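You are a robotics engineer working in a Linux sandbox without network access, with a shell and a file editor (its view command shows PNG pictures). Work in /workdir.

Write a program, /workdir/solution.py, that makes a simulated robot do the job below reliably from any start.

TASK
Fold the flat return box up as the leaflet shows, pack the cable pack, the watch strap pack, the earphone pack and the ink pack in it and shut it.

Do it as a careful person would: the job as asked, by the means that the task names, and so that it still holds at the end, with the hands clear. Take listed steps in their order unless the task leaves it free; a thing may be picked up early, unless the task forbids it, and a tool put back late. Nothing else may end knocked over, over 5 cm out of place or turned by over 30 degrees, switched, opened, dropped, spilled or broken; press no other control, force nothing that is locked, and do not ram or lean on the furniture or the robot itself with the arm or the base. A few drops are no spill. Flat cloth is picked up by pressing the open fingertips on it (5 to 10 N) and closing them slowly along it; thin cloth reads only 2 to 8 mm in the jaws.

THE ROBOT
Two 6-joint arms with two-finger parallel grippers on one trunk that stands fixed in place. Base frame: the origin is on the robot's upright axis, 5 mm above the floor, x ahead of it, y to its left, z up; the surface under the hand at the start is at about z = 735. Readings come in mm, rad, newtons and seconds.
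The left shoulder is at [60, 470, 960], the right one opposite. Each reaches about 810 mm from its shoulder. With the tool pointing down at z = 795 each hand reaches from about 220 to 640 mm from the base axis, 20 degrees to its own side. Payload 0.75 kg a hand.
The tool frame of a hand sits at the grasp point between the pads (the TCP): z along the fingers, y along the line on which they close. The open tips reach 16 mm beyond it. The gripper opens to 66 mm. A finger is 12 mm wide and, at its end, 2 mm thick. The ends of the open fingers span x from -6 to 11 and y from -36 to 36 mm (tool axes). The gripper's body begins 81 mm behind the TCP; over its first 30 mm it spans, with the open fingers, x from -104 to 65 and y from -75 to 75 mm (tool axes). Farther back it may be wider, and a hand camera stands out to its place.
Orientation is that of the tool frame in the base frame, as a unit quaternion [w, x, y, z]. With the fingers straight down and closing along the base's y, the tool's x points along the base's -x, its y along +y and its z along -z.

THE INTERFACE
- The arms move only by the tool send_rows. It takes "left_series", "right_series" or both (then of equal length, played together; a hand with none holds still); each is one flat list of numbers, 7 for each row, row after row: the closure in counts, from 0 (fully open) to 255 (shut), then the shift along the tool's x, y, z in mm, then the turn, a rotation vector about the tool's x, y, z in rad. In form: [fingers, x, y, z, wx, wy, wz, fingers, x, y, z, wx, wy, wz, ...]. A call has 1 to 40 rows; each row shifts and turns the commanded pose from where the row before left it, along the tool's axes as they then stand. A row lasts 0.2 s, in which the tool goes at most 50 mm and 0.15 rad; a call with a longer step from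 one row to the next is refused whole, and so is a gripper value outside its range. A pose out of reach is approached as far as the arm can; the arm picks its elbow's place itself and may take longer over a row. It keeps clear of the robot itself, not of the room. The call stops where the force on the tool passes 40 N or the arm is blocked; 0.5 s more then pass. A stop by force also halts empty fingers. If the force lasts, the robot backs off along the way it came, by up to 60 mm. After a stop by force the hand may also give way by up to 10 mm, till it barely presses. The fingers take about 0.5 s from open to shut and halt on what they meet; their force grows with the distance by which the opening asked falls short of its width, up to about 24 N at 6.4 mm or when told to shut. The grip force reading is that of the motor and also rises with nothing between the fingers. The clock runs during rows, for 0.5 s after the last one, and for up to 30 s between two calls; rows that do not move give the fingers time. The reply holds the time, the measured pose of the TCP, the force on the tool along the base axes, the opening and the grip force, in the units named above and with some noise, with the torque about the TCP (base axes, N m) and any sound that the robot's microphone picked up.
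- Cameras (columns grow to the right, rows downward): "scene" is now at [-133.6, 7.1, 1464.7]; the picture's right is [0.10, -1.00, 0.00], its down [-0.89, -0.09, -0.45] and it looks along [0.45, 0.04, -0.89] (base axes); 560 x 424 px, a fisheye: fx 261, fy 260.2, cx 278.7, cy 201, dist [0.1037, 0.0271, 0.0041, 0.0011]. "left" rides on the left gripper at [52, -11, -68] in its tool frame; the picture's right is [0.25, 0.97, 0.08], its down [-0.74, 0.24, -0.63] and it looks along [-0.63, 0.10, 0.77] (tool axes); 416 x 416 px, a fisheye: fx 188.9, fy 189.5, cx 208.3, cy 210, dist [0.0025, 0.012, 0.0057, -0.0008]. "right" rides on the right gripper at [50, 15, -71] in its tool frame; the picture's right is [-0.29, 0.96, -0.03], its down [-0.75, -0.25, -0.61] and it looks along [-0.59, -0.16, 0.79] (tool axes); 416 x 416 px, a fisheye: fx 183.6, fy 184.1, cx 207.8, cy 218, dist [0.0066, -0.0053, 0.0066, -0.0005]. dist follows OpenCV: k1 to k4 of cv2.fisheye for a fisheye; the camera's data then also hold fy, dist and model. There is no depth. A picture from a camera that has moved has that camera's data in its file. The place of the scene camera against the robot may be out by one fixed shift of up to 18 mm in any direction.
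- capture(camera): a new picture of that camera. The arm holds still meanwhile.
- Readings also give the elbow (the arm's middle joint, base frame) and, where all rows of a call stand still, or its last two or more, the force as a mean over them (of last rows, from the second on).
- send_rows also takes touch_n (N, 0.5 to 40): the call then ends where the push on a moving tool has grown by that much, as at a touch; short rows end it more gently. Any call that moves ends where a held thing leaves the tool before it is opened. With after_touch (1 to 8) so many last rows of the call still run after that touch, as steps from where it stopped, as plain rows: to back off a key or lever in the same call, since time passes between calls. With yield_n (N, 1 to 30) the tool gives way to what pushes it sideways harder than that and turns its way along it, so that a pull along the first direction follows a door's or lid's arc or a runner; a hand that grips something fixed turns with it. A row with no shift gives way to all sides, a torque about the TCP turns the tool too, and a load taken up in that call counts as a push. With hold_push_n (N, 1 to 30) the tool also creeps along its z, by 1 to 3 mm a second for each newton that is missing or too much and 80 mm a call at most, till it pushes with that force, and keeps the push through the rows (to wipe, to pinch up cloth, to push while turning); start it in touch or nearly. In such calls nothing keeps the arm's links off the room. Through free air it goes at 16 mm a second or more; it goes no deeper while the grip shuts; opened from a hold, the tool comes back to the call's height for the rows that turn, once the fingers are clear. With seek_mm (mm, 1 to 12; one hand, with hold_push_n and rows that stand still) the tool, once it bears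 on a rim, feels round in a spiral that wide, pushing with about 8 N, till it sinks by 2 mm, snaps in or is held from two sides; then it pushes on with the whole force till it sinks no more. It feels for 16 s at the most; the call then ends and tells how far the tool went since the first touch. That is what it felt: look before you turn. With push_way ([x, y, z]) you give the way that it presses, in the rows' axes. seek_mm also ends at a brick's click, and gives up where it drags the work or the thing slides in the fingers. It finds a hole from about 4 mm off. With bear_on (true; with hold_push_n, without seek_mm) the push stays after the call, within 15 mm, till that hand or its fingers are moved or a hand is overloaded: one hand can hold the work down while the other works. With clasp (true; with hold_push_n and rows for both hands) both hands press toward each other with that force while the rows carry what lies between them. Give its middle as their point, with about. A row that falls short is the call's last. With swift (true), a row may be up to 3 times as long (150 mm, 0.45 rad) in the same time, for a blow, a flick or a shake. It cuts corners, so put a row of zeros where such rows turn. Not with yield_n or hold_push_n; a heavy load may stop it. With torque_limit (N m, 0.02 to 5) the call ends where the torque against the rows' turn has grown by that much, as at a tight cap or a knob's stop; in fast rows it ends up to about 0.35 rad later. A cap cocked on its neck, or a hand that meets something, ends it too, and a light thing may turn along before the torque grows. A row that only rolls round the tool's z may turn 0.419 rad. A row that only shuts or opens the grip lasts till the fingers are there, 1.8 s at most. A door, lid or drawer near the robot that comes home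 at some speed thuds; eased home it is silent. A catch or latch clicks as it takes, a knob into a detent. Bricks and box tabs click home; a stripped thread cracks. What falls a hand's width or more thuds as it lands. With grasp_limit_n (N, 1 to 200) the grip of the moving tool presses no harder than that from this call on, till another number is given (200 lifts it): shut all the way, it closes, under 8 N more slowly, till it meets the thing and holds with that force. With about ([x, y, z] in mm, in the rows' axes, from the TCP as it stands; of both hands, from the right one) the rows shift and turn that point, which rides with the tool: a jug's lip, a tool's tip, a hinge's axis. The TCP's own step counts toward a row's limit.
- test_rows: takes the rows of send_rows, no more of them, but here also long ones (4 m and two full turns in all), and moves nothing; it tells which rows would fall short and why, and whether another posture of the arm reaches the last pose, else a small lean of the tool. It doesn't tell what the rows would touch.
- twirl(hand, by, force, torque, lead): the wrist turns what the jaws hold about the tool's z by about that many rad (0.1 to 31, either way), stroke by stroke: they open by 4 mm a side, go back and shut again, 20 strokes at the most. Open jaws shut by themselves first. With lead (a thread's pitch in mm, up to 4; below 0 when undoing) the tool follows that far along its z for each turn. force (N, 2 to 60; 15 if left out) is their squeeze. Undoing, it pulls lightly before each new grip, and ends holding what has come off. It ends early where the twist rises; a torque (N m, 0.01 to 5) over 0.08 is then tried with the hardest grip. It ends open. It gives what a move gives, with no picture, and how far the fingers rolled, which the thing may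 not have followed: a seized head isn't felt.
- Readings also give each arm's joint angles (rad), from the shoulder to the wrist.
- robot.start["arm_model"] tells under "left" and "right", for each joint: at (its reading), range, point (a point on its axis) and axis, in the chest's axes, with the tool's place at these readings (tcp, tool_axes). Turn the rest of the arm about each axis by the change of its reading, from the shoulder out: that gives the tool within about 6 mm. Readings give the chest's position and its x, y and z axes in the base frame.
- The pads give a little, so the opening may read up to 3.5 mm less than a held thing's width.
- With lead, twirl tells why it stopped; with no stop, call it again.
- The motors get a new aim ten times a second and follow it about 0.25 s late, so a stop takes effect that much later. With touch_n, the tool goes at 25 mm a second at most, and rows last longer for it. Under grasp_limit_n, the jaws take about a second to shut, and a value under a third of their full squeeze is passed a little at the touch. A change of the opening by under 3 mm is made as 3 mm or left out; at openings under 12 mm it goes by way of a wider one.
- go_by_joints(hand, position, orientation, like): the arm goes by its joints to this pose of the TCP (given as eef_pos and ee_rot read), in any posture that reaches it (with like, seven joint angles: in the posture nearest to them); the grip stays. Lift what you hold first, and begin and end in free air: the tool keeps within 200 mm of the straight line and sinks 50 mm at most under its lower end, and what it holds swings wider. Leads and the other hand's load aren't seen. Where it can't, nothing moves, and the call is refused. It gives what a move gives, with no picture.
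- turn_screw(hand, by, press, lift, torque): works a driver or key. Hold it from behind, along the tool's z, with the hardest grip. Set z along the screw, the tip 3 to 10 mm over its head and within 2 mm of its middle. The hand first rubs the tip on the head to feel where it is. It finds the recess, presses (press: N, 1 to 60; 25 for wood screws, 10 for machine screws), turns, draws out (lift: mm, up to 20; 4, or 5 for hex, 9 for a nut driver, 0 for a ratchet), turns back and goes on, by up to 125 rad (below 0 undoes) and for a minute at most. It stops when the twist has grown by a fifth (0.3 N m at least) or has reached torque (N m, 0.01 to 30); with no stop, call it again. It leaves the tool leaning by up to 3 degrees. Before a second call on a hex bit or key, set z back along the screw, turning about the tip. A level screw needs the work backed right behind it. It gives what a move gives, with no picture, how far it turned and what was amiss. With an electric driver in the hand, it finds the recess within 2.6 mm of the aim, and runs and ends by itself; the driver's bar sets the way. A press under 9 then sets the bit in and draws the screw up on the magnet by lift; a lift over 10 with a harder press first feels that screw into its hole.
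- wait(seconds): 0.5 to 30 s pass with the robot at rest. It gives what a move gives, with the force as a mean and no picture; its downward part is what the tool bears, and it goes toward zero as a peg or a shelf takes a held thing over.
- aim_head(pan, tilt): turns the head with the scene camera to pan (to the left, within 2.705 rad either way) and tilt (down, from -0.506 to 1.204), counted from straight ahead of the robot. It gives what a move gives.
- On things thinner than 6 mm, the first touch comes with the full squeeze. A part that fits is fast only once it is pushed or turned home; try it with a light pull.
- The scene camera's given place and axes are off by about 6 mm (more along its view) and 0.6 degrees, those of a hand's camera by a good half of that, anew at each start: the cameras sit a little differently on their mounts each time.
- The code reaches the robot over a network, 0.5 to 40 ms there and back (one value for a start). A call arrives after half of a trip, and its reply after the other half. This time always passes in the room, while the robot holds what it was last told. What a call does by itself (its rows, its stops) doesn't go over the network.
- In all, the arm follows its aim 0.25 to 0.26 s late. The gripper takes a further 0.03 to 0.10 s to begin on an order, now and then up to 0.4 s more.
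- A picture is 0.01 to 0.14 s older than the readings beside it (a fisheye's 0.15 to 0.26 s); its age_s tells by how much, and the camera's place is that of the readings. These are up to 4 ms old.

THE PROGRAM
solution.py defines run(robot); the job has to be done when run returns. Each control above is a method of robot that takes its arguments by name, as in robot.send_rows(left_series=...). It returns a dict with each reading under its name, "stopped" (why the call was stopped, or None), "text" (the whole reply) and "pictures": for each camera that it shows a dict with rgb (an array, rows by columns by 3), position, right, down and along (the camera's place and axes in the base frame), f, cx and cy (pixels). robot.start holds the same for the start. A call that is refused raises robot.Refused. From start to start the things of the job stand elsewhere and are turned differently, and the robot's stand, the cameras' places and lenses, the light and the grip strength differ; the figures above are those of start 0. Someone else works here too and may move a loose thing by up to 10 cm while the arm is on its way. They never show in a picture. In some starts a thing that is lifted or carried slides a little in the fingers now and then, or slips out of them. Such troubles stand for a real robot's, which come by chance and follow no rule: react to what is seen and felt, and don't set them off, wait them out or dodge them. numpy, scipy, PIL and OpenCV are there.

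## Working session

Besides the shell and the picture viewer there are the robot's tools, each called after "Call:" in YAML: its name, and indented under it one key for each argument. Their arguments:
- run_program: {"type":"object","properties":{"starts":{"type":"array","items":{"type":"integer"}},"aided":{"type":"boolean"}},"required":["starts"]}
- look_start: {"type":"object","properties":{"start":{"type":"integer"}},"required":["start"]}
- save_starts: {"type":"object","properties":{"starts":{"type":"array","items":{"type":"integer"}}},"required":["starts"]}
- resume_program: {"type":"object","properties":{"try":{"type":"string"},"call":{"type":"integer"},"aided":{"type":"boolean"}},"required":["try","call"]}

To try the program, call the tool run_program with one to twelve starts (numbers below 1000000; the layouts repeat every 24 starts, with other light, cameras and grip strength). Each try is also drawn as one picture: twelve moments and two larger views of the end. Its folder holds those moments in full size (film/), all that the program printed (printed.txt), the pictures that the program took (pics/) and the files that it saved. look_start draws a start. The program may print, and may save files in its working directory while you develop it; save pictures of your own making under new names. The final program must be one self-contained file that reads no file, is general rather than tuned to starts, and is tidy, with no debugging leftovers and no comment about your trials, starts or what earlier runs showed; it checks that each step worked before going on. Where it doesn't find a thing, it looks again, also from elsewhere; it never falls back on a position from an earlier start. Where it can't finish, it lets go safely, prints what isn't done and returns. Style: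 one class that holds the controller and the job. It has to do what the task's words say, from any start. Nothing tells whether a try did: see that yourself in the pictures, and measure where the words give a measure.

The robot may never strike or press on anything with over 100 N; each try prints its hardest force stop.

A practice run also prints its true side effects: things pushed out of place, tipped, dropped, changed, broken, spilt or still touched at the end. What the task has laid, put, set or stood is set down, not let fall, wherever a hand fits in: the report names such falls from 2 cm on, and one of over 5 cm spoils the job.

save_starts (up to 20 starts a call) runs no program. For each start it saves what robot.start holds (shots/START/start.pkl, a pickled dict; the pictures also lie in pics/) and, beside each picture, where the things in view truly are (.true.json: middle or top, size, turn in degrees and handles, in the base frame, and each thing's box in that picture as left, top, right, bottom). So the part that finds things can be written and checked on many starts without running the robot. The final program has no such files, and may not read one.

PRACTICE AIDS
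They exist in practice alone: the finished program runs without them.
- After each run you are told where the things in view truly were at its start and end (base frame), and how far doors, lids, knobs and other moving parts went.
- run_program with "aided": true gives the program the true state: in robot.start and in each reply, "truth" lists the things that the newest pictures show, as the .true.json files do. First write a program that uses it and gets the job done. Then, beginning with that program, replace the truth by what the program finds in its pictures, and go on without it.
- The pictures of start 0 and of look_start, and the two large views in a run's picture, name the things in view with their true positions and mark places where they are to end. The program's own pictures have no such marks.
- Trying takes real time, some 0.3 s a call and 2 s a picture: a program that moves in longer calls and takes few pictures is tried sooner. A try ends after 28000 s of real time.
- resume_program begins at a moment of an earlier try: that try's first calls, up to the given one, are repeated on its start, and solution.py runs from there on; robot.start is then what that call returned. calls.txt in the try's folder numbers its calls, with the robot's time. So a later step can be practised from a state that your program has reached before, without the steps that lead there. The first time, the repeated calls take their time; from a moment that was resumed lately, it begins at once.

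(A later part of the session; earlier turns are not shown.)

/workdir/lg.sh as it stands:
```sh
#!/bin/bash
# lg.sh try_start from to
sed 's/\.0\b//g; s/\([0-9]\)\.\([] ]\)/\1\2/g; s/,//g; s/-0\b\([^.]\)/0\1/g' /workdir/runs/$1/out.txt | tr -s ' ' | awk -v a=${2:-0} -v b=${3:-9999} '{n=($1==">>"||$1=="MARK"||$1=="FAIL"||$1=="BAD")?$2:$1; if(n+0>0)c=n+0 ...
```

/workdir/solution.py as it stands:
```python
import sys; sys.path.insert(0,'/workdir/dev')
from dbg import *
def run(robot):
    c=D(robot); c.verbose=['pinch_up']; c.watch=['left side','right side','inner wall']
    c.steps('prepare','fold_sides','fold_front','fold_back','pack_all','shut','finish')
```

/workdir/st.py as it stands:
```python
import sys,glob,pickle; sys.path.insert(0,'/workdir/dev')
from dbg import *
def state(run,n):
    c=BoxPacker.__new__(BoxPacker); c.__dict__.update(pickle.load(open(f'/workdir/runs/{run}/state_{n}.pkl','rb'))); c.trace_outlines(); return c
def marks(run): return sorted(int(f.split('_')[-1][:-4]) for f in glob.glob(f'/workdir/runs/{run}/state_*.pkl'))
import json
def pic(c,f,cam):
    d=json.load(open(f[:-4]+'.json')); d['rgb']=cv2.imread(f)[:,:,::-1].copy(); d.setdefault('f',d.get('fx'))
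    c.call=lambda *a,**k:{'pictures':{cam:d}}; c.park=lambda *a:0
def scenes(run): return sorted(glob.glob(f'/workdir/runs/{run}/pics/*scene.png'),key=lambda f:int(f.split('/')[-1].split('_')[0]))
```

```bash
cd /workdir && cat src/3_folding.py
```

```text
    # ---------------------------------------------------------------- ways to handle card

    def let_go(self, hand):
        """Stops pushing, opens a little and draws the fingers back; a stop also ends the left hand's push, so that is renewed."""
        self.go(hand, Aim(*self.pose(hand), min(WIDE, self.gap(hand) + 16)), rest=1, grasp_limit_n=200, pressing=True)
        self.go(hand, self.shifted(hand, 5 * UP - 50 * self.aim[hand].axes[:, 2]), pressing=True)
        if self.aim[LEFT].force.any():
            self.go(LEFT, self.aim[LEFT]._replace(force=.9 * self.aim[LEFT].force), pressing=True)

    def bend(self, name, least, usual, step, tries=3, others=(), focus=None):
        """Repeats a step, more boldly each time, until a fold is seen to rest at `least` or more.

        The step leaves this fold at about `usual`, and `others` holds further folds that it changes.
        """
        for attempt in range(tries):
            if self.fold(name) >= least:
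                return
            expected = {name: usual, **dict(others)}
            try:
                step(attempt)
            except self.troubles as trouble:
                print(f"{name}: {trouble}")
                self.let_go(RIGHT)
                bearers = self.moved_by[NAMES.index(name), 1:]
                expected = {panel: self.fold(panel) for panel, bears in zip(FOLD, bearers) if bears or panel in expected}
            self.survey(expected, PANELS[name].hinge * (attempt % 2, .5, 0) if focus is None else focus)
        require(self.fold(name) >= least - 4, f"the {name} doesn't stay folded")

    def lean_away(self, point, lean):
        """Tool axes in the box frame with which the left hand leans out of the right hand's way."""
        def ease(axes):
            return self.ease(LEFT, [self.at(point + height * UP, axes) for height in (0, 60)])

        ways = [vec(cos(angle), sin(angle), 0) @ self.heading() for angle in (90, 80, 70)]
        return max([leaning(sign * way, lean * way) for way in ways for sign in (1, -1)], key=ease)

    def hold_down(self, point, lean, push, inward=0):
        """The shut left hand pins the box to the table."""
        self.park(RIGHT)
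        axes = self.lean_away(point, lean)
        self.fly(LEFT, self.at(point + 10 * UP, axes), height=95)
        self.go(LEFT, self.at(point, axes), self.at(point, axes, force=inward * EY - push * UP), step=4)

    def haul(self, grasp, site):
        """The aims that slide the box to a site (x, y, yaw), so timed that the lid sweeps clear of the tray."""
        shift, swing = vec(*site[:2], self.state[BOX_Z] + 2) - self.origin(), site[2] - self.state[BOX_YAW]
        return [Aim(self.origin() + shift * np.clip([1.6 * part, 1.6 * part - .6 * (shift[1] > 0), 1], 0, 1)
                    + turn(UP, swing * part) @ (grasp.tip - self.origin()), turn(UP, swing * part) @ grasp.axes, 0)
                for part in np.linspace(0, 1, 11)]

    def slide(self, site):
        """Takes the box to a site by the wall that the right hand holds."""
        aims = self.haul(self.aim[RIGHT], site)
        self.go(RIGHT, *aims, aims[-1]._replace(tip=aims[-1].tip - 3 * UP, force=-3 * UP), step=15, holding=1)
        self.state[[BOX_X, BOX_Y, BOX_YAW]] = site

    def carry(self, site, *walls):
        """Brings the box to a site by the handiest of some walls, given as points to grip."""
        for _ in range(4):
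            if norm(self.origin()[:2] - site[:2]) < 12 and abs(self.state[BOX_YAW] - site[2]) < 7:
                return
            stage = (*site[:2], self.state[BOX_YAW] + np.clip(site[2] - self.state[BOX_YAW], -125, 125))
            grasps = [self.at(wall, leaning(sign * wall * (1, 1, 0)), 32) for wall in walls for sign in (1, -1)]
            grasp = max(grasps, key=lambda aim: self.ease(RIGHT, self.haul(aim, stage)))
            try:
                self.fly(RIGHT, grasp, *self.haul(grasp, stage))
                require(self.grip(RIGHT, 0) > 1, "the wall isn't in the fingers")
                self.slide(stage)
                self.grip(RIGHT, 30)
            except self.troubles as trouble:
                print(f"moving the box: {trouble}")
                self.let_go(RIGHT)
            self.survey()
        require(norm(self.origin()[:2] - site[:2]) < 30, "the box can't be moved")

    def pinch_up(self, hinge, out, length, attempt):
        """Starts a flat panel: one finger pins the card just behind the hinge, the other rolls the panel up by its edge."""
        def pinned(lean, push, gap, ask=None, shift=ZERO):
            return self.at(foot + shift, leaning(out, lean * out), gap, -1, ask, -push * (UP + .1 * out))

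        behind, shut = (5, 3.5, 6.5)[attempt % 3], length - 10
        span, foot = length + behind, hinge - behind * out + CARD * UP
        self.fly(RIGHT, pinned(1.5, 0, span + 13, shift=4 * UP - 6 * out), pinned(-20, 0, span), pinned(-46, 0, span))
        self.play({RIGHT: [pinned(1.5, push, span + 13, shift=-6 * out) for push in (0, 6, 12)]
                   + [pinned(1.5, 12, span + wider, shift=-(3 + wider / 4) * out) for wider in (8, 4, 0, 0)]})
        foot = self.fingertip(RIGHT, -out)
        self.go(RIGHT, pinned(7, 9, span), rest=1)
        level = np.clip(bearing(span, foot[2] - self.fingertip(RIGHT, out)[2]), 1.5, 6)
        self.go(RIGHT, pinned(level, 22, span))
        firm = 22 + np.clip(25 - self.reply["right_contact_force"][2], 0, 12)
        self.play({RIGHT: [pinned(level, firm, span, ask) for ask in (span, shut, shut)]}, grasp_limit_n=10)
        foot[:2], span = self.fingertip(RIGHT, -out)[:2], self.gap(RIGHT)
        require(span > length - 4, "its edge isn't in the fingers")
        self.play({RIGHT: [pinned(lean, np.interp(lean, (-46, -22, -12), (20, 22, firm)), span - 1, shut)
                           for lean in np.linspace(level - 2, -46, 18)]})
        held = self.gap(RIGHT) > shut + 2.5
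        self.play({RIGHT: [pinned(-40, 18, span - 1, shut), pinned(-34, 16, span - 1, shut), pinned(-28, 12, span + 4),
                           pinned(-28, 6, span + 4), pinned(-28, 0, span + 4)]})
        self.grip(RIGHT, span + 4, grasp_limit_n=200)
        require(held, "it slipped from the fingers")

    def crimp(self, hinge, out, length, start, end, push=20):
        """Overbends a panel that stands at an angle: one finger pins the card, the other closes over the panel."""
        def contact(angle, reach=length):
            return vec(behind + reach * cos(angle) + 1.5 * sin(angle), reach * sin(angle) - 1.5 * cos(angle) - 1.5)

        def lean_for(angle):
            lean = bearing(*contact(angle)) - np.degrees(np.arcsin(min(1, contact(start)[1] / norm(contact(angle)))))
            if start > 55:
                return min(38, max(lean, .6 * (angle - start)), bearing(*contact(angle, .6 * length)) if angle > 100 else 90)
            return lean if angle <= 110 else np.interp(angle, (110, 160), (lean_for(110), 46))

        def closed(angle, force, squeeze, lift=0):
            lean, (x, z) = lean_for(angle), contact(angle)
            gap = x * cos(lean) + z * sin(lean) if angle < 90 + lean else (x * sin(angle) - z * cos(angle)) / sin(angle - lean)
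            gap = min(WIDE, gap - min(0, squeeze))
            return self.at(hinge - out * behind + UP * (CARD + lift), leaning(out, -lean * out), gap, -1,
                           gap - max(0, squeeze), -force * UP)

        behind = min(46, 63 - length * cos(start) - 1.5 * sin(start))
        rest = (.62 if end > 100 else .55) * end - 5
        forth = [closed(angle, push, 2.5) for angle in np.linspace(start, end, int((end - start) / 6) + 2)]
        back = [closed(angle, .8 * push, 1) for angle in np.linspace(end, rest, int((end - rest) / 8) + 1)[1:]]
        self.fly(RIGHT, closed(start, 0, -6, 4), *forth)
        self.play({RIGHT: [closed(start, force, -6) for force in (0, 5, 12, push, push)] + forth})
        if end > 140:
            self.pause(12)
        self.play({RIGHT: back + [closed(rest, 8, -5), closed(rest, 0, -5)]})

    def swing(self, grasp, start, end, rest, opening, seconds=4):
        """Takes a panel by its faces, turns it past where it is to rest, and lets it go there.

        `grasp(angle, gap, back)` is the aim at an angle of the panel, drawn back along the fingers.
        """
        forth = [grasp(angle, 0, 0) for angle in np.linspace(start, end, 12)]
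        self.fly(RIGHT, grasp(start, opening, 38), *forth)
        self.go(RIGHT, grasp(start, opening, 0), step=10)
        require(1 < self.grip(RIGHT, 0) < 4, "the card isn't in the fingers")
        self.go(RIGHT, *forth)
        self.pause(seconds)
        require(self.gap(RIGHT) > 1, "the card slipped from the fingers")
        self.go(RIGHT, *[grasp(angle, 0, 0) for angle in np.linspace(end, rest, 5)])
        self.grip(RIGHT, 28)
        self.go(RIGHT, grasp(rest, 28, 60), step=20)

    # ---------------------------------------------------------------- folding

    def handiness(self, side, shift=ZERO):
        """How freely the right arm would fold a side if the blank were shifted."""
        out = MIRROR[side] * EX
        aims = [self.at(out * reach + shift @ self.heading(), leaning(out, out * lean), 54, -1)
                for reach, lean in ((78, 6), (78, -20), (78, -40), (45, -44))]
        return self.ease(RIGHT, aligned(aims, self.way_round(RIGHT, aims)))

    def draw_near(self, side):
        """Draws the blank over the table under the open fingertips if the arm hardly gets at a side."""
        if self.handiness(side) > .11:
            return
        outline = self.outline(self.state, ZERO)
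        least, most = np.minimum(0, FREE_TABLE[0] - outline.min(0)), np.maximum(0, FREE_TABLE[1] - outline.max(0))
        shift = max(grid(200, 25).reshape(-1, 3).clip(least, most),
                    key=lambda shift: min(.2, self.handiness(side, shift)) - norm(shift) / 4000)
        if norm(shift) > 10:
            start = self.at(vec(0, 24, 2.5), leaning(EY), WIDE)
            end = start._replace(tip=start.tip + shift)
            self.fly(RIGHT, start._replace(tip=start.tip + 8 * UP), end)
            self.go(RIGHT, start, *[aim._replace(force=5 * unit(shift) - 12 * UP) for aim in (start, end)], end, step=6)
            self.state[BOX_X:BOX_YAW] += shift
            self.survey()

    def fold_side(self, side):
        def start(attempt):
            self.draw_near(side)
            self.pinch_up(out * SIDE_X, out, 45, attempt)

        def overbend(end):
            self.draw_near(side)
            self.crimp(out * SIDE_X, out, 45, min(70, self.fold(name)), end)

        name, out = f"{side} side", MIRROR[side] * EX
        self.bend(name, 12, 20, start, 6)
        self.bend(name, 34, 43, lambda attempt: overbend(86))
        self.bend(name, 58, 72, lambda attempt: overbend(135))
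        self.bend(name, 82, 88, lambda attempt: overbend(150 + 6 * attempt),
                  others={f"{side} front ear": -10, f"{side} back ear": -10})

    def fold_sides(self):
        self.fold_side(RIGHT)
        for site in (TURNING_SITE, SIDE_SITE):
            self.carry(site, vec(87, 0, 25))
        self.fold_side(LEFT)

    def fold_ear(self, side, end):
        def grasp(angle, gap, back):
            wall = self.fold(f"{side} side")
            up, way = rising(wall, out), cos(angle) * ahead + sin(angle) * rising(wall + 90, out)
            point = out * SIDE_X + ahead * EAR_Y + CARD / 2 * UP + up * (30 + back) + way * (40 if end == "front" else 37)
            return self.at(point, tool(-up, np.cross(up, way)), gap)

        name, out = f"{side} {end} ear", MIRROR[side] * EX
        ahead = PANELS[name].out
        self.bend(name, 83, 89, lambda attempt: self.swing(grasp, self.fold(name), 153 + 7 * attempt, 90, 40, 5))

    def raise_front_wall(self):
        """Slips a finger under the lifted inner wall, takes the front wall behind it by its faces and turns it up."""
        def under(y, z, lean, gap=22):
            return self.at(vec(0, y, z), leaning(-EY, -lean * EY), gap, 1)

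        def raised(angle, gap=0, back=0, push=0):
            return self.at(beyond(-EY, (38 + back, angle)), leaning(-EY, (angle - 90) * EY), gap, force=-push * UP)

        deep = [under(-144, 15, 52), under(-142, 25, 62), under(-108, 25, 62), under(-108, 27, 62, 6)]
        forth = [raised(angle, push=3) for angle in (40, 55, 70, 85)]
        self.fly(RIGHT, under(-171, 6, 45, 32), *deep, *forth)
        self.go(RIGHT, under(-166, 3, 45, 32), under(-146, 3, 45, 28), *deep, step=5)
        require(self.grip(RIGHT, 0) > 1, "the card isn't in the fingers")
        self.go(RIGHT, *forth, raised(65), raised(45), step=6)
        self.grip(RIGHT, 28)
        self.go(RIGHT, raised(45, 28, 72), step=15)

    def bend_inner_wall(self):
        def grasp(angle, gap, back):
            wall, top = self.fold("front wall"), self.fold("front wall") + self.fold("wall top")
            return self.at(beyond(-EY, (WALL, wall), (WALL_TOP, top), (18 + back, top + angle)),
                           leaning(-EY, (top + angle - 90) * EY), gap)

        self.swing(grasp, self.fold("inner wall"), 90, 45, 36, 1)

    def roll_inner_wall(self):
        """One finger backs the front wall while the other rolls the inner wall over the ears and down against it."""
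        def straddled(wall, top, inner, push=0, clear=1.5, squeeze=0):
            point = beyond(-EY, (WALL, wall), (WALL_TOP, wall + top), (30, wall + top + inner), (-clear, wall + top + inner + 90))
            rise = max(0, point[2] - 20)
            run = max(point[1] + WALL_Y + (1.5 + 18.5 * cos(wall)) / sin(wall), .84 * rise)
            gap = np.hypot(run, rise)
            return self.at(point, leaning(-EY, -bearing(run, rise) * EY), min(gap, WIDE), -1, gap - squeeze, push * EY)

        start = vec(*map(self.fold, FRONT), 0)
        upright = vec(90, *np.maximum(start[1:3], (8, 54)), 4)
        over = [straddled(*stage) for stage in np.linspace(start, upright, 8)]
        down = [straddled(*stage, squeeze=2) for stage in np.linspace(upright, (90, 58, 122, 1), 12)]
        near = straddled(*start, clear=10)
        self.fly(RIGHT, near._replace(tip=near.tip - 25 * near.axes[:, 2]), *over, *down)
        self.go(RIGHT, near, *over, step=6, rest=1)
        self.go(RIGHT, *down, step=3)
        require(self.grip(RIGHT, 0) > 6.5, "the walls aren't in the fingers")
        self.go(RIGHT, *[self.at(vec(x, -65.7, z), leaning(EY), 12) for x, z in ((0, 21), (0, 12), (35, 12))], step=4, rest=1)
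        require(6.5 < self.grip(RIGHT, 0) < 10.5, "the inner wall doesn't lie against the front wall")
        self.expect(FRONT, (90, 60, 120))

    def lighten_grip(self):
        """Eases the right hand's grip; jaws that keep their full squeeze take hold anew."""
        for _ in range(5):
            self.grip(RIGHT, 0, grasp_limit_n=12)
            if self.reply["right_finger_force"] < 17.5:
                return
            self.grip(RIGHT, self.gap(RIGHT) + 4, grasp_limit_n=200)
            self.go(RIGHT, self.aim[RIGHT]._replace(gap=0), rest=5)

    def press_tabs_home(self):
        """The left hand presses on the double wall while the right eases its grip, so that its tabs snap in."""
        def pressed(x, height, push=0, gap=0):
            return self.at(vec(x, -63, height), leaning(EX, -45 * EX), gap, force=-push * UP)

        self.fly(LEFT, pressed(-110, 110), pressed(-66, 45))
        self.lighten_grip()
        self.glance(LEFT, SCENE)
        self.go(LEFT, pressed(-66, 60), step=15)
        self.settle(LEFT)
        self.go(LEFT, pressed(-66, 53), pressed(-66, 51, 10), step=4)
        self.heard = ""
        for push, squeeze in ((22, 10), (25, 8), (26, 6), (27, 5), (28, 4), (28, 3)):
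            self.go(LEFT, pressed(-66, 50, push), pressing=True)
            self.grip(RIGHT, 0, grasp_limit_n=squeeze)
            if "click" in self.heard:
                self.grip(RIGHT, 18)
                self.pause(6)
                break
        self.grip(RIGHT, self.aim[RIGHT].gap, grasp_limit_n=200)
        self.go(LEFT, pressed(-66, 50), rest=2)
        self.go(LEFT, pressed(-68, 60, gap=12), pressed(-110, 90, gap=12))
        self.park(LEFT)
        self.grip(RIGHT, 30)
        require("click" in self.heard, "its tabs don't snap in")

    def fold_front(self):
        def lock(attempt):
            if attempt:
                self.park(LEFT)
                self.carry(FRONT_SITE, *sides)
                self.hold_down(vec(-20, 140, 2.5), 42, 16)
                if self.fold("wall top") > 60:
                    self.expect(FRONT, SPRUNG_BACK)
                self.survey({name: self.fold(name) for name in FRONT})
            try:
                self.roll_inner_wall()
                self.park(LEFT)
                self.slide(LATCH_SITE)
                self.press_tabs_home()
            finally:
                self.expect(FRONT, SPRUNG_BACK)

        sides = vec(87, 0, 25), vec(-87, 0, 25)
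        self.carry(FRONT_SITE, *sides)
        self.hold_down(vec(-20, 140, 2.5), 42, 16)
        self.survey()
        for side in HANDS:
            self.fold_ear(side, "front")
        self.bend("inner wall", 8, 16, lambda attempt: self.pinch_up(-121 * EY, -EY, 44, attempt), 6)
        self.bend("front wall", 28, 42, lambda attempt: self.raise_front_wall(), others={"inner wall": 9})
        self.bend("inner wall", 30, 44, lambda attempt: self.bend_inner_wall(), others={"front wall": 42})
        self.bend("front wall", 83, 90, lock, others={"wall top": 85, "inner wall": 95})

    def raise_back_wall(self, end):
        """Tips the box by its front wall onto its back wall, which stays flat on the table with the lid."""
        def tipped(angle, gap=0, push=0):
            tilt = turn(EX, -angle)
            return self.at(beyond(EY) + tilt @ (vec(0, -65.7, 14) - beyond(EY)), tilt @ leaning(EY), gap, force=-push * UP)

        forth = [tipped(angle, 0, 2) for angle in np.linspace(0, end, 9)]
        self.fly(RIGHT, tipped(0, 36), *forth)
        require(self.grip(RIGHT, 0) > 6, "the front wall isn't in the fingers")
        self.go(RIGHT, *forth, step=12, holding=4)
        self.pause(8)
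        self.go(RIGHT, *map(tipped, np.linspace(end, 0, 9)), step=14, holding=4)
        self.grip(RIGHT, 30)

    def fold_wing(self, side):
        """Bends a wing up in the fingers, then squeezes it flat onto the lid so that it springs back square."""
        def frame(reach):
            wall, lid = self.fold("back wall"), self.fold("lid")
            return lid_point(wall, lid, reach) + out * LID_X, rising(wall + lid), rising(wall + lid + 90)

        def grasp(angle, gap, back):
            hinge, up, inward = frame(94)
            way = out * cos(angle) + inward * sin(angle)
            fingers = up * cos(12) + way * sin(12)
            return self.at(hinge + 25 * way + back * fingers, tool(-fingers, np.cross(up, way)), gap)

        def squeezed(angle, sunk=0, back=0, ask=None):
            hinge, up, inward = frame(91)
            lean = 45
            for _ in range(5):
                under = vec(-22, -1.5 - 6 * cos(lean))
                span = vec(32 * cos(angle) + 1.5 * sin(angle) + 6 * sin(lean), 32 * sin(angle) - 1.5 * cos(angle) - 6 * cos(lean)) - under
                lean = min(90, bearing(*span))
            return self.at(hinge + out * under[0] + inward * (under[1] - sunk) + up * back,
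                           tool(-up, out * cos(lean) + inward * sin(lean)), norm(span), -1, ask)

        def squeeze(attempt):
            forth = [squeezed(angle, -5) for angle in np.linspace(45, 175, 10)]
            self.fly(RIGHT, squeezed(30, 8, 85), *forth)
            self.go(RIGHT, squeezed(30, 8), step=15)
            self.go(RIGHT, *forth, squeezed(175, -5, ask=0), step=5, rest=3 + 15 * attempt)
            self.go(RIGHT, *map(squeezed, range(160, 59, -20)), squeezed(50, 8), step=6)
            self.go(RIGHT, squeezed(50, 8, 90), step=20)

        name, out = f"{side} wing", MIRROR[side] * EX
        self.bend(name, 40, 60, lambda attempt: self.swing(grasp, self.fold(name), 118, 66, 46))
        self.bend(name, 83, 90, squeeze)

    def fold_flap(self):
        """The flap has to keep some spring, for only its rub on the front wall keeps the lid shut."""
        def grasp(angle, gap, back):
            wall, lid = np.interp(angle, (70, 125), (self.fold("back wall"), 25)), self.fold("lid")
            way = rising(wall + lid + angle)
            return self.at(lid_point(wall, lid, LID) + (20 + back) * way, tool(-way, np.cross(EX, way)), gap)

        self.bend("flap", 46, 58, lambda attempt: self.swing(grasp, self.fold("flap"), 110, 58, 50))

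    def fold_back(self):
        self.carry(BACK_SITE, vec(0, -65.7, 25))
        self.hold_down(vec(0, -65.7, 48), 45, 16, inward=2.5)
        self.survey()
        for side in HANDS:
            self.fold_ear(side, "back")
        self.park(LEFT)
        self.bend("back wall", 30, 39, lambda attempt: self.raise_back_wall(86))
        self.hold_down(vec(0, 15, 2.5), 42, 22)
        self.survey(focus=100 * EY)
        for side in HANDS:
            self.fold_wing(side)
        self.fold_flap()
        self.park(LEFT)
```

```bash
cd /workdir && cat src/4_packing.py src/5_job.py
```

```text
    # ---------------------------------------------------------------- the tray

    def move_tray(self, goal, tolerance, packs=()):
        """The left hand slides the tray by its rim, clear of the packs on it, until its middle is at a goal."""
        tried = []
        for attempt in range(4):
            tray, drops, picture = self.find_tray()
            shift = vec(*goal[:2], tray[2]) - tray[:3]
            if norm(shift) < tolerance + 6 * attempt and abs(wrap(goal[3] - tray[3], 180)) < 20:
                return
            require(attempt < 3, "the tray can't be moved")
            taken = np.vstack([tray[:3], *tried] + [border(self.footprint(picture, pack, tray, 140)[0]) for pack in packs])
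            swing = turn(UP, np.clip(wrap(goal[3] - tray[3], 180), -40, 40))
            options = []
            for point, side in zip(border(tray, -4), np.repeat(range(4), 9)):
                across = turn(UP, tray[3] + 90 * side) @ EX
                grasp = Aim(vec(*point[:2], self.state[BOX_Z] + TRAY_FLOOR + 2), leaning(across), 30 if packs else 50)
                aims = [grasp, Aim(tray[:3] + shift + swing @ (grasp.tip - tray[:3]), swing @ grasp.axes, 0)]
                ease = min(.08, self.ease(LEFT, aligned(aims, self.way_round(LEFT, aims))))
                lever = norm(np.cross(point - tray[:3], unit(shift)))
                options.append((min(32, norm(taken - point).min()) + 50 * min(.4, drops[side]) + 300 * ease - .12 * lever, aims))
            grasp, end = max(options, key=lambda option: option[0])[1]
            tried.append(grasp.tip)
            self.fly(LEFT, grasp._replace(tip=grasp.tip + 22 * UP), end)
            self.go(LEFT, grasp, step=6, pressing=True)
            if self.grip(LEFT, 0) > .8:
                self.go(LEFT, end, step=10, holding=.8, pressing=True)
            self.let_go(LEFT)

    def make_room(self):
        """Slides the tray out of the box's way, to where the left hand reaches all of it."""
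        tray = self.tray = self.find_tray()[0]
        corners = border(tray, 0, (-.5,))
        shift = vec(min(0, max(325 - tray[0], 470 - corners[:, 0].max())), max(0, RELAY[1] + 42 - corners[:, 1].min()))
        if shift[1] > 5 or norm(corners[:, :2] - self.shoulder[LEFT][:2]).max() > 615:
            self.move_tray(tray + np.r_[shift, np.zeros(4)], 8, PACKS)

    def tray_clearance(self):
        """By how much the box is clear of the place where the tray stood."""
        return border(self.tray, 0, (-.5,))[:, 1].min() - self.outline(self.state, ZERO)[:, 1].max()

    def push_box_away(self):
        """The open fingers steer the shut box away from the table's edge and from the tray's old place."""
        def pushing(angle, ahead):
            swing = turn(UP, angle)
            return self.at(pivot + swing @ (vec(0, ahead - WALL_Y - 8, 22) - pivot), swing @ leaning(EX), WIDE)

        pivot, bend = -220 * EX, np.clip(wrap(-123 - self.state[BOX_YAW]), 0, 60)
        straight = 50 - min(40, bend)
        aims = [pushing(0, -20), *(pushing(angle, 0) for angle in np.linspace(0, bend, 10)), pushing(bend, straight)]
        self.fly(RIGHT, *aims)
        self.go(RIGHT, *aims, pushing(bend, straight - 15))
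        self.state[BOX_X:BOX_YAW] = self.place(pivot + turn(UP, bend) @ (straight * EY - pivot))
        self.state[BOX_YAW] += bend

    # ---------------------------------------------------------------- packing

    def over(self, hand, block, height, gap):
        """The aim with the fingers across a pack's width; it leans where it is far out or close to the trunk."""
        back = (self.shoulder[hand] - block[:3]) * (1, 1, 0)
        lean = np.clip((norm(back) - 575) / 3.5, 0, 20) * unit(back) + np.clip((270 - block[0]) / 1.6, 0, 35) * EX
        return Aim(block[:3] + height * UP, leaning(turn(UP, block[3]) @ EX, lean), gap)

    def picker(self, block):
        """The hand that is to take a pack from where it lies, with the other hand out of its way."""
        hand, other = HANDS if norm(block[:2] - self.shoulder[RIGHT][:2]) < 560 else HANDS[::-1]
        self.park(other)
        return hand

    def seek(self, pack, around, from_afar):
        if from_afar:
            self.park(*HANDS)
            return self.footprint(self.capture(SCENE), pack, around, 260)[0]
        hand = self.picker(around)
        self.overlook(hand, vec(*around[:2], self.state[BOX_Z]), 260)
        return self.recognise(self.capture(hand), pack, around, 200)[0]

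    def hover(self, pack, guess):
        """Brings a hand squarely over a pack, and tells the hand and the pack's footprint."""
        block = guess
        for attempt in range(4):
            for _ in range(3):
                hand = self.picker(block)
                near = norm(self.aim[hand].tip[:2] - block[:2]) < 100
                self.fly(hand, self.over(hand, block, HOVER, WIDE), height=HOVER if near or hand == LEFT else None)
                last, (block, clearness) = block, self.recognise(self.capture(hand), pack, block, 110)
                if clearness < .05:
                    break
                if clearness > .09 and norm(block[:2] - last[:2]) < 10 and abs(wrap(block[3] - last[3], 180)) < 15:
                    return hand, block
            block = self.seek(pack, guess, attempt % 2 == 0)
        raise RuntimeError(f"the {pack.name} isn't to be seen")

    def berth(self, pack, block):
        middle = pack.corner - np.sign(pack.corner) * block[[5, 4]] / 2
        return vec(*self.place(vec(*middle, CARD)), self.state[BOX_YAW] + 90, *block[4:])

    def lies_well(self, pack, block, leeway):
        """Whether a pack is near enough to its berth; the first two have to leave room for the others."""
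        miss = block - self.berth(pack, block)
        outward = (miss[:3] @ self.heading())[:2] * np.sign(pack.corner)
        inward = -outward - (4.5 if pack in PACKS[:2] else 11)
        return max(*inward, *(outward + np.abs(pack.corner) - ROOM), abs(wrap(miss[3], 180)) / 2 - 4) < leeway

    def make_way(self, block):
        """Draws the box away from a pack that has fallen so close beside it that no finger fits between."""
        point = (block[:3] - self.origin()) @ self.heading() * (1, 1, 0)
        away = point.clip((-SIDE_X, -WALL_Y, 0), (SIDE_X, np.inf, 0)) - point
        if 0 < norm(away) < block[4] / 2 + 30:
            wall = max(vec((87, 0, 25), (-87, 0, 25)), key=lambda wall: norm(wall - point))
            self.carry((*self.place(40 * unit(away))[:2], self.state[BOX_YAW]), wall)
            return True
        return False

    def transfer(self, hand, block, goal, room):
        """Takes a pack with a light grip and sets it down at a goal."""
        self.fly(hand, self.over(hand, block, 32, block[4] + room), height=32)
        self.go(hand, self.over(hand, block, GRIP_HEIGHT, block[4] + room), step=6)
        require(self.pose(hand)[0][2] < block[2] + GRIP_HEIGHT + 5, "a finger is blocked")
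        width = self.grip(hand, 0, grasp_limit_n=8)
        require(abs(width - block[4]) < 8, "it isn't in the fingers")
        self.fly(hand, self.over(hand, goal, GRIP_HEIGHT + 8, 0), height=HOVER if hand == RIGHT else 38, holding=width - 6)
        self.go(hand, self.over(hand, goal, GRIP_HEIGHT, 0), step=3, holding=width - 6)
        self.grip(hand, width + 7)
        self.go(hand, self.over(hand, goal, HOVER, width + 7), step=12, grasp_limit_n=200)

    def stow(self, pack, block):
        """Only the right hand reaches into the box, so the left hand passes it the packs that lie too far."""
        for attempt in range(10):
            hand, block = self.hover(pack, block)
            if self.lies_well(pack, block, attempt / 2):
                return block
            if hand == RIGHT and self.make_way(block):
                continue
            goal = self.berth(pack, block) if hand == RIGHT else vec(*RELAY, block[2] - TRAY_FLOOR, 90, *block[4:])
            try:
                self.transfer(hand, block, goal, (14, 10, 20)[attempt % 3])
                block = vec(*goal[:2], block[2], *goal[3:])
            except self.troubles as trouble:
                print(f"{pack.name}: {trouble}")
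                self.let_go(hand)
                lost_at = self.pose(hand)[0]
                if hand == RIGHT:
                    self.survey()
                block = self.seek(pack, lost_at, False)
        raise RuntimeError(f"the {pack.name} can't be put in the box")

    def pack_all(self):
        for pack in PACKS:
            block = self.seek(pack, vec(*RELAY) + (30, 120), True)
            self.survey()
            self.stow(pack, block)

    # ---------------------------------------------------------------- the lid

    def tuck_lid(self):
        """The right hand spans back wall and lid and lowers the lid, while the left guides the flap in."""
        def pushing(wall, lid, reach, clear):
            return self.at(lid_point(wall, lid, reach, -clear), leaning(EY, 55 * EY), WIDE, -1)

        def spanning(lid):
            heel = vec(0, WALL_Y + CARD / 2, 38)
            point = min((lid_point(90, lid, reach, -CARD / 2) for reach in np.arange(40, 70, .25)),
                        key=lambda point: abs(norm(point - heel) - WIDE))
            return point, leaning(EY, bearing(heel[1] - point[1], point[2] - heel[2]) * EY), WIDE

        def guiding(lid, flap, clear=2.5):
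            return beyond(EY, (WALL, 90), (LID, 90 + lid), (25, 90 + lid + flap), (clear, lid + flap)), guide, 0

        def steer(**paths):
            """Plays both hands' paths, and then makes up for most of what the card has pushed them off by."""
            self.play({hand: [self.at(point + lack[hand], axes, gap, -1) for point, axes, gap in path]
                       for hand, path in paths.items()})
            for hand, path in paths.items():
                lack[hand] = np.clip(lack[hand] + .7 * (path[-1][0] - self.fingertip(hand, -EY)), -15, 15)
            y, z = (self.fingertip(RIGHT, -EY) - lid_point(90, 90, 0, -CARD / 2))[1:]
            return bearing(z, -y)

        self.park(RIGHT)
        stop = vec(0, -72, 38)
        guide, lack = self.lean_away(stop, 55), dict.fromkeys(HANDS, ZERO)
        self.fly(LEFT, self.at(stop - 15 * EY, guide), height=70)
        self.go(LEFT, self.at(stop, guide))
        low = min(39, self.fold("back wall") + 3)
        raising = [pushing(low, 0, 110, 16), pushing(60, 0, 100, 6), pushing(75, 0, 70, 4),
                   pushing(85, 5, 48, 4), pushing(90, 38, 50, 3)]
        self.fly(RIGHT, pushing(low - 3, 0, 135, 27), *raising, self.at(*spanning(90), -1), height=220)
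        self.go(RIGHT, *raising, step=6)
        steer(right=[spanning(lid) for lid in range(42, 67, 3)])
        for _ in range(3):
            angle = steer(right=[spanning(66)])
        self.go(LEFT, *[self.at(vec(0, -100, z), guide) for z in (42, 80)], self.at(*guiding(angle, 62, 12)))
        self.settle(LEFT)
        steer(left=[guiding(angle, 62, 8)] + [guiding(angle, flap) for flap in range(62, 111, 8)], right=[spanning(66)])
        for lids in ((66,), (68, 70, 72), (73, 75, 77)):
            steer(left=[guiding(lid, 109) for lid in lids], right=list(map(spanning, lids)))
        brink = vec(0, -59, 53), guide, 0
        tucked = any(steer(left=[brink], right=[spanning(79), spanning(82)]) > 80 for _ in range(3))
        self.go(LEFT, self.at(vec(0, -90, 58), guide))
        require(tucked, "the flap doesn't go in")
        require(steer(right=list(map(spanning, (85, 88, 89, 89)))) > 83, "the lid is blocked")
        self.go(LEFT, *[self.at(vec(0, -48, z), guide) for z in (72, 49)])  # else the lid may spring up as it is let go
        self.settle(LEFT)
        self.go(RIGHT, self.shifted(RIGHT, 20 * UP), step=2.5)

    def press_shut(self):
        """Presses the lid's edge and the double wall beside it flush."""
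        def pressed(height, push=0):
            return self.at(vec(0, -64, height), leaning(EX), WIDE, force=-push * UP)

        self.fly(RIGHT, pressed(60))
        self.go(RIGHT, pressed(49), pressed(48, 26), step=4, rest=10, pressing=True)
        self.go(RIGHT, pressed(49), pressed(60))

    def shut(self):
        def tuck(attempt):
            try:
                self.tuck_lid()
            finally:
                self.expect(("back wall", "lid"), (50, 40))
                self.park(LEFT)

        self.park(LEFT)
        self.survey()
        self.bend("lid", 82, 91, tuck, others={"back wall": 88, "flap": 88}, focus=130 * EY)
        self.press_shut()

    # ---------------------------------------------------------------- the job

    def prepare(self):
        self.find_box()
        for hand in HANDS:
            self.calibrate(hand)
        self.make_room()
        self.park(LEFT)
        self.survey()

    def finish(self):
        for _ in range(3):
            self.push_box_away()
            self.survey()
            if self.outline(self.state, ZERO)[:, 0].min() > SURE_TABLE and self.tray_clearance() > 10:
                break
        self.press_shut()
        self.move_tray(self.tray, 22)
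        self.survey({"lid": 91}, 130 * EY)
        self.park(*HANDS)
        require(self.fold("lid") > 80, "the lid has come open")

    def withdraw(self):
        for hand in HANDS:
            with suppress(*self.troubles):
                self.let_go(hand)
        with suppress(*self.troubles):
            if self.tray is not None and self.tray_clearance() > 0:
                self.move_tray(self.tray, 22, PACKS)
        with suppress(*self.troubles):
            self.park(*HANDS)

    def work(self):
        """Takes the steps in the leaflet's order; if one fails for good, tells which are left."""
        steps = [("finding the box", self.prepare), ("folding the sides", self.fold_sides),
                 ("folding the front", self.fold_front), ("folding the back and the lid", self.fold_back),
                 ("packing", self.pack_all), ("shutting the lid", self.shut), ("tidying up", self.finish)]
        for index, (_, step) in enumerate(steps):
            try:
                step()
            except self.troubles as trouble:
                self.withdraw()
                print(f"Stopped because {trouble}. Not done:", ", ".join(name for name, _ in steps[index:]))
                return
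        print("The box is folded, packed and shut.")


def run(robot):
    BoxPacker(robot).work()
```

```bash
cd /workdir && ./lg.sh 163_start175 570 657 | cut -c1-170 | head -90; cp dev/sol.py solution.py
```

```text
577 1170s ink p [-36 -22] [39 51]
MARK 577 pack_all 1170
579 1173s [ 323 -153 -169] e -3 0 0 184/0 wt=84(76) iw=95(103) rw=93(101)
 >> 592 send stopped in row 1 (right hand): the force on the tool passed its limit at 46 N (the readings are from after the stop)
lid: a hand ran into something
597 1214s [ 324 -158 -170] e -2 -2 0 157/0 wt=84(76) bw=50(49) lid=30(30) flap=21(22) rw=93(101)
627 1272s [ 317 -150 -172] e -2 1 -1 77/0 wt=84(76) bw=88(87) lid=91(94) flap=88(85) rw=93(101)
MARK 632 shut 1285
638 1300s [ 434 -306 -122] e 0 0 1 117/0 rw=93(101)
656 1338s [ 433 -305 -122] e 158/2 lid=89(90) rw=93(101)
MARK 657 finish 1342
TIGHT None
```

```bash
cd /workdir && cat dev/dbg.py; cat dev/rebuild.py; cat pv.py; cat t41.py
```

```text
import pickle,traceback,time,builtins,sol
from sol import *
np.set_printoptions(precision=1,suppress=True,linewidth=200)
SHORT={n:''.join(w[0] for w in n.split()) for n in FOLD}; SHORT.update({'lid':'lid','flap':'flap'})
def tname(n): return 'flat return box '+n.replace('wing','lid wing').replace('flap','lid flap')
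def overlay(c,p,state,sc=1.5):
    im=cv2.resize(p['rgb'][:,:,::-1].copy(),None,fx=sc,fy=sc,interpolation=cv2.INTER_CUBIC)
    o,P,px,w,sl=c.contour(p,state); m,f=c.find_edges(p,px,w,3)
    for a,mm,ff in zip(px,m,f): cv2.circle(im,tuple(np.int32((a+.5)*sc*8-4)),8,(0,255,0) if ff and abs(mm)<1 else (0,0,255) if ff else (255,0,255),-1,cv2.LINE_AA,3)
    return im
RAW=('rgb','f','fy','cx','cy','dist','camera','mount','joints')
class D(BoxPacker):
    verbose=(); side=ZERO; heard=''
    def __init__(s,robot,state=None):
        s.out=open('out.txt','w'); sol.print=s.say; s.n=0; s.T={}; s.fresh={}
        if state: s.robot=robot; s.reply=robot.start; s.__dict__.update(pickle.load(open(f'/workdir/runs/{state[0]}/state_{state[1]}.pkl','rb')))
        else: super().__init__(robot)
        s.trace_outlines()
        s.hues={k:(list(v)+[105])[:4] for k,v in s.hues.items()}; s.troubles=RuntimeError,robot.Refused; s.__dict__.setdefault('faces',{}); s.split=0; s.watch=(); s.side=ZERO
    def dump(s): return {k:v for k,v in s.__dict__.items() if k not in('robot','reply','out','verbose','troubles','tr','bend','flat','go','dump')}
    def mark(s,tag=''): pickle.dump(s.dump(),open(f'state_{s.n}.pkl','wb')); tag and s.say('MARK',s.n,tag,int(s.reply['time_s']))
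    def say(s,*a): builtins.print(*a,file=s.out,flush=True)
    def where(s): return [f.name for f in traceback.extract_stack() if f.filename.endswith('sol.py')]
    def call(s,control,**k):
        s.n+=1; r=super().call(control,**k)
        if 'truth' in r: s.fresh={t['name']:t for t in r['truth']}; s.T.update(s.fresh)
        w=s.where(); tag=([x for x in w if x not in('play','go','fly','grip','<lambda>','settle','pause')] or [''])[-1]
        if control in('send_rows','wait'):
            for l in r['text'].split('\n'):
                if not l.startswith(('left_','right_','time','chest','head','stops so far','left joints allow','right joints allow')): s.say('  >>',s.n,tag,l.replace('; the commanded pose is now the measured one','').replace('the held thing left the tool','LEFT')[:130])
            if set(w)&set(s.verbose) and 'settle' not in w:
                for h in HANDS:
                    if h+'_series' in k: s.say('   ',s.n,tag,h[0],s.fingertip(h,s.side),'e',((s.pose(h)[0]-s.aim[h].tip)@s.heading()).round(),'g',s.gap(h),round(r[h+'_finger_force']),'F',(r[h+'_contact_force']@s.heading()).round(),s.tr(s.watch))
        return r
    watch=(); split=0
    def play(s,paths,**k):
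        n=max(map(len,paths.values())); w=s.where()
        if not(s.split and set(w)&set(s.verbose)) or {'fly','park','overlook'}&set(w): return super().play(paths,**k)
        for i in range(0,n,s.split): super().play({h:p[i:i+s.split] or p[-1:] for h,p in paths.items()},**k)
    def compensate(s,h,aim):
        r=super().compensate(h,aim); q=s.driven[h]; m=np.minimum(s.limits[:,1]-q,q-s.limits[:,0]); m[2]=min(m[2],(q[2]-s.crank)/4); m[4]=min(m[4],q[4]/4)
        if m.min()<.035:
            key=(h,int(m.argmin()),[x for x in s.where() if x not in('play','go','fly','grip','<lambda>','settle','<listcomp>','<dictcomp>')][-1]); T=s.__dict__.setdefault('tight',{}); T[key]=min(T.get(key,9),round(float(m.min()),3))
        return r
    def tr(s,names): return ' '.join('%s%s'%(SHORT[n],'%.0f'%s.fresh[tname(n)]['now'] if tname(n) in s.fresh else '?') for n in names)
    def truebox(s):
        T=s.fresh; b=T.get('flat return box')
        if not b: return None
        a=b['yaw']
        for u,v,k in(('right side','left side',0),('flap','front wall',90),('back wall','front wall',90)):
            if tname(u) in T and tname(v) in T: a=bearing(*np.subtract(T[tname(u)]['pivot'],T[tname(v)]['pivot'])[:2])-k; break
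        return vec(*b['centre'],a)-(0,0,1.5,0)
    def update(s,pictures,state,spreads):
        before=(s.state.copy(),s.doubt.copy(),np.array(state),spreads); ag=s.agreement; res=[]
        s.agreement=lambda p,st:res.append((ag(p,st),st)) or res[-1][0]
        ok=super().update(pictures,state,spreads); del s.agreement; (a,b),st=res[np.argmax([r[0][0]-3*r[0][1]-.3*np.abs(r[1]-before[0])[44:].sum() for r in res])]
        s.quality='%d/%d'%(a,b); w=s.where()
        if not ok: s.say('  BAD',s.n,w[-1],s.quality)
        if 'calibrate' not in w or not ok:
            for p in pictures: cv2.imwrite(f'p{s.n:04d}_{p["camera"]}.jpg',overlay(s,p,st))
        pickle.dump((before,[{k:p[k] for k in RAW if k in p} for p in pictures],s.fresh,s.hues,s.shoulder,s.links,s.crank),open(f'u{s.n:04d}.pkl','wb'))
        return ok
    def survey(s,folds=(),*a,**k):
        super().survey(folds,*a,**k); s.report(folds)
    def glance(s,*a): r=super().glance(*a); s.say('glance',end='') if 0 else 0; s.report(()); return r
    def report(s,folds):
        s.mark(); t=s.truebox(); e=''
        if t is not None:
            d=s.state[40:44]-t; d[3]=wrap(d[3]); s.__dict__.setdefault('off',d); e=' '.join('%.0f'%x for x in(d-s.off)[[0,1,3]])
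        out=[]
        for n in FOLD:
            tv=s.fresh.get(tname(n),{}).get('now')
            if n in dict(folds) or tv is not None and abs(tv-s.fold(n))>4: out.append('%s=%.0f'%(SHORT[n],s.fold(n))+('(%.0f)'%tv if tv is not None else ''))
        s.say(s.n,'%ds'%s.reply['time_s'],s.state[[40,41,43]].round(),'e',e,s.quality,*out)
    def steps(s,*names):
        try:
            for n in names:
                n() if callable(n) else getattr(s,n)(); s.mark(n if isinstance(n,str) else 'x')
        except Exception as e:
            s.say('FAIL',s.n,repr(e),[(f.name,f.lineno) for f in traceback.extract_tb(e.__traceback__)][-5:]); s.mark()
        s.say('TIGHT',s.__dict__.get('tight'))
    def footprint(s,p,pack,around,reach,*g):
        b,q=super().footprint(p,pack,around,reach,*g); t=s.fresh.get(pack.name); e=''
        if t: e='e %.0f %.0f a%.0f s%.0f %.0f'%(*(b[:2]-t['centre'][:2]-s.__dict__.get('off',ZERO)[:2]),wrap(b[3]-t['yaw']-90*(t['size'][0]>t['size'][1]),180),*(b[4:]-sorted(t['size'][:2])))
        pickle.dump(([({k:p[k] for k in RAW if k in p},s.state.copy(),pack.name,p['camera'],s.fresh,(around,reach))],s.hues,s.shoulder,s.links,s.crank),open(f'k{s.n:04d}.pkl','wb'))
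        if 'stow' in s.verbose or q<.2 and p['camera']!=SCENE or q<.06: s.say('  ',s.n,pack.name[:5],p['camera'][0],b[[0,1,3,4,5]].round(),'q%.2f'%q,e)
        return b,q
    def stow(s,pack,block):
        b=super().stow(pack,block); s.mark(); s.say(s.n,'%ds'%s.reply['time_s'],pack.name[:5],((b[:3]-s.origin())@s.heading())[:2].round(),b[4:].round()); return b
from dbg import *
def rebuilt(robot,run,u,n):
    c=D(robot,('154_start170',345))
    (c.state,c.doubt,_,_),_,_,c.hues,c.shoulder,c.links,c.crank=pickle.load(open(f'/workdir/runs/{run}/u{u:04d}.pkl','rb')); c.n=n; del c.off
    c.lead={h:np.zeros((2,6)) for h in HANDS}; c.wanted={h:c.joints(h) for h in HANDS}; c.driven=dict(c.wanted); c.aim={h:Aim(*c.pose(h),c.gap(h)) for h in HANDS}
    c.say('start F',(c.reply['right_contact_force']@c.heading()).round(),c.fingertip(RIGHT,-EY),c.fingertip(RIGHT,EY))
    c.capture(SCENE); c.say(c.tr(['back wall','lid','flap']),c.truebox())
    for h in HANDS: c.anchor(h)
    c.command={h:c.reading(h) for h in HANDS}
    tr=c.tr; c.tr=lambda w:tr(w)+' '+str(c.truebox())
    return c
import sys,pickle,cv2,os; sys.path.insert(0,"dev")
from mont import mont
run=sys.argv[1]; ims=[]
for n in sys.argv[3:]:
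    n=int(n); k=f'runs/{run}/k{n:04d}.pkl'
    if os.path.exists(k):
        e=pickle.load(open(k,'rb'))[0][0]; p=e[0]; T=e[4]
    else:
        e=pickle.load(open(f'runs/{run}/u{n:04d}.pkl','rb')); p=e[1][0]; T=e[2]
    im=p['rgb'][:,:,::-1].copy(); im=cv2.resize(im,(416,416*im.shape[0]//im.shape[1])); cv2.putText(im,str(n),(3,14),0,.5,(0,255,255),1); ims.append(im)
    print(n,[(k[:5],v['centre'],v['yaw']) for k,v in T.items() if k.endswith('pack') and v['centre'][1]<60 or k=='flat return box'])
cv2.imwrite('v/a.png',mont(ims,int(sys.argv[2])))
from st import *
for d in sorted(sum([glob.glob(f'runs/{a}*') for a in sys.argv[1:]],[])):
    o=[]
    for f in sorted(glob.glob(d+'/u0*.pkl'))[-7:]:
        T=pickle.load(open(f,'rb'))[2]; g=lambda n:T.get(tname(n),{}).get('now')
        if (g('lid') or 0)>20: o.append('%s:%s/%s/%s'%(f[-7:-4],*[g(n) and round(g(n)) for n in('back wall','lid','flap')]))
    print(d[5:],*o)
```

```bash
cd /workdir && python3 t41.py 163; ./lg.sh 163_start183 500 657 | cut -c1-170 | head -40
```

```text
163_start172 554:88/92/88 564:87/93/85 573:87/93/85
163_start173 575:87/92/88 586:87/93/86 605:87/93/86
163_start174 546:87/93/87 557:87/93/85 576:87/93/85
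163_start175 597:49/30/22 627:87/94/85 638:87/91/88 656:87/90/89
163_start176 560:88/92/88 571:87/94/84 590:87/94/84
163_start177 548:87/93/87 559:87/93/87 567:87/93/85
163_start178 541:88/93/86 552:87/94/84 570:87/94/84
163_start179 559:87/92/87 570:87/93/86 589:87/93/85
163_start180 553:88/91/88 564:87/93/86 573:87/93/85
163_start181 562:88/92/87 573:87/93/86 592:87/93/85
163_start182 528:88/92/88 539:87/93/87 558:87/93/85
163_start183 541:89/92/88 552:87/91/88 571:87/90/89
509 1053s ink p [-45 -27] [36 47]
MARK 509 pack_all 1053
511 1057s [ 323 -157 -171] e -1 -2 0 92/0 wt=85(79) iw=95(100) rw=90(101)
541 1113s [ 321 -154 -172] e 1 1 0 41/0 wt=85(79) bw=88(89) lid=91(92) flap=88(88) rw=90(101)
MARK 546 shut 1127
552 1141s [ 436 -304 -122] e 1 0 0 117/2 rw=90(101)
571 1182s [ 436 -303 -122] e 198/4 lid=86(90) rw=90(101)
MARK 572 finish 1186
TIGHT None
```

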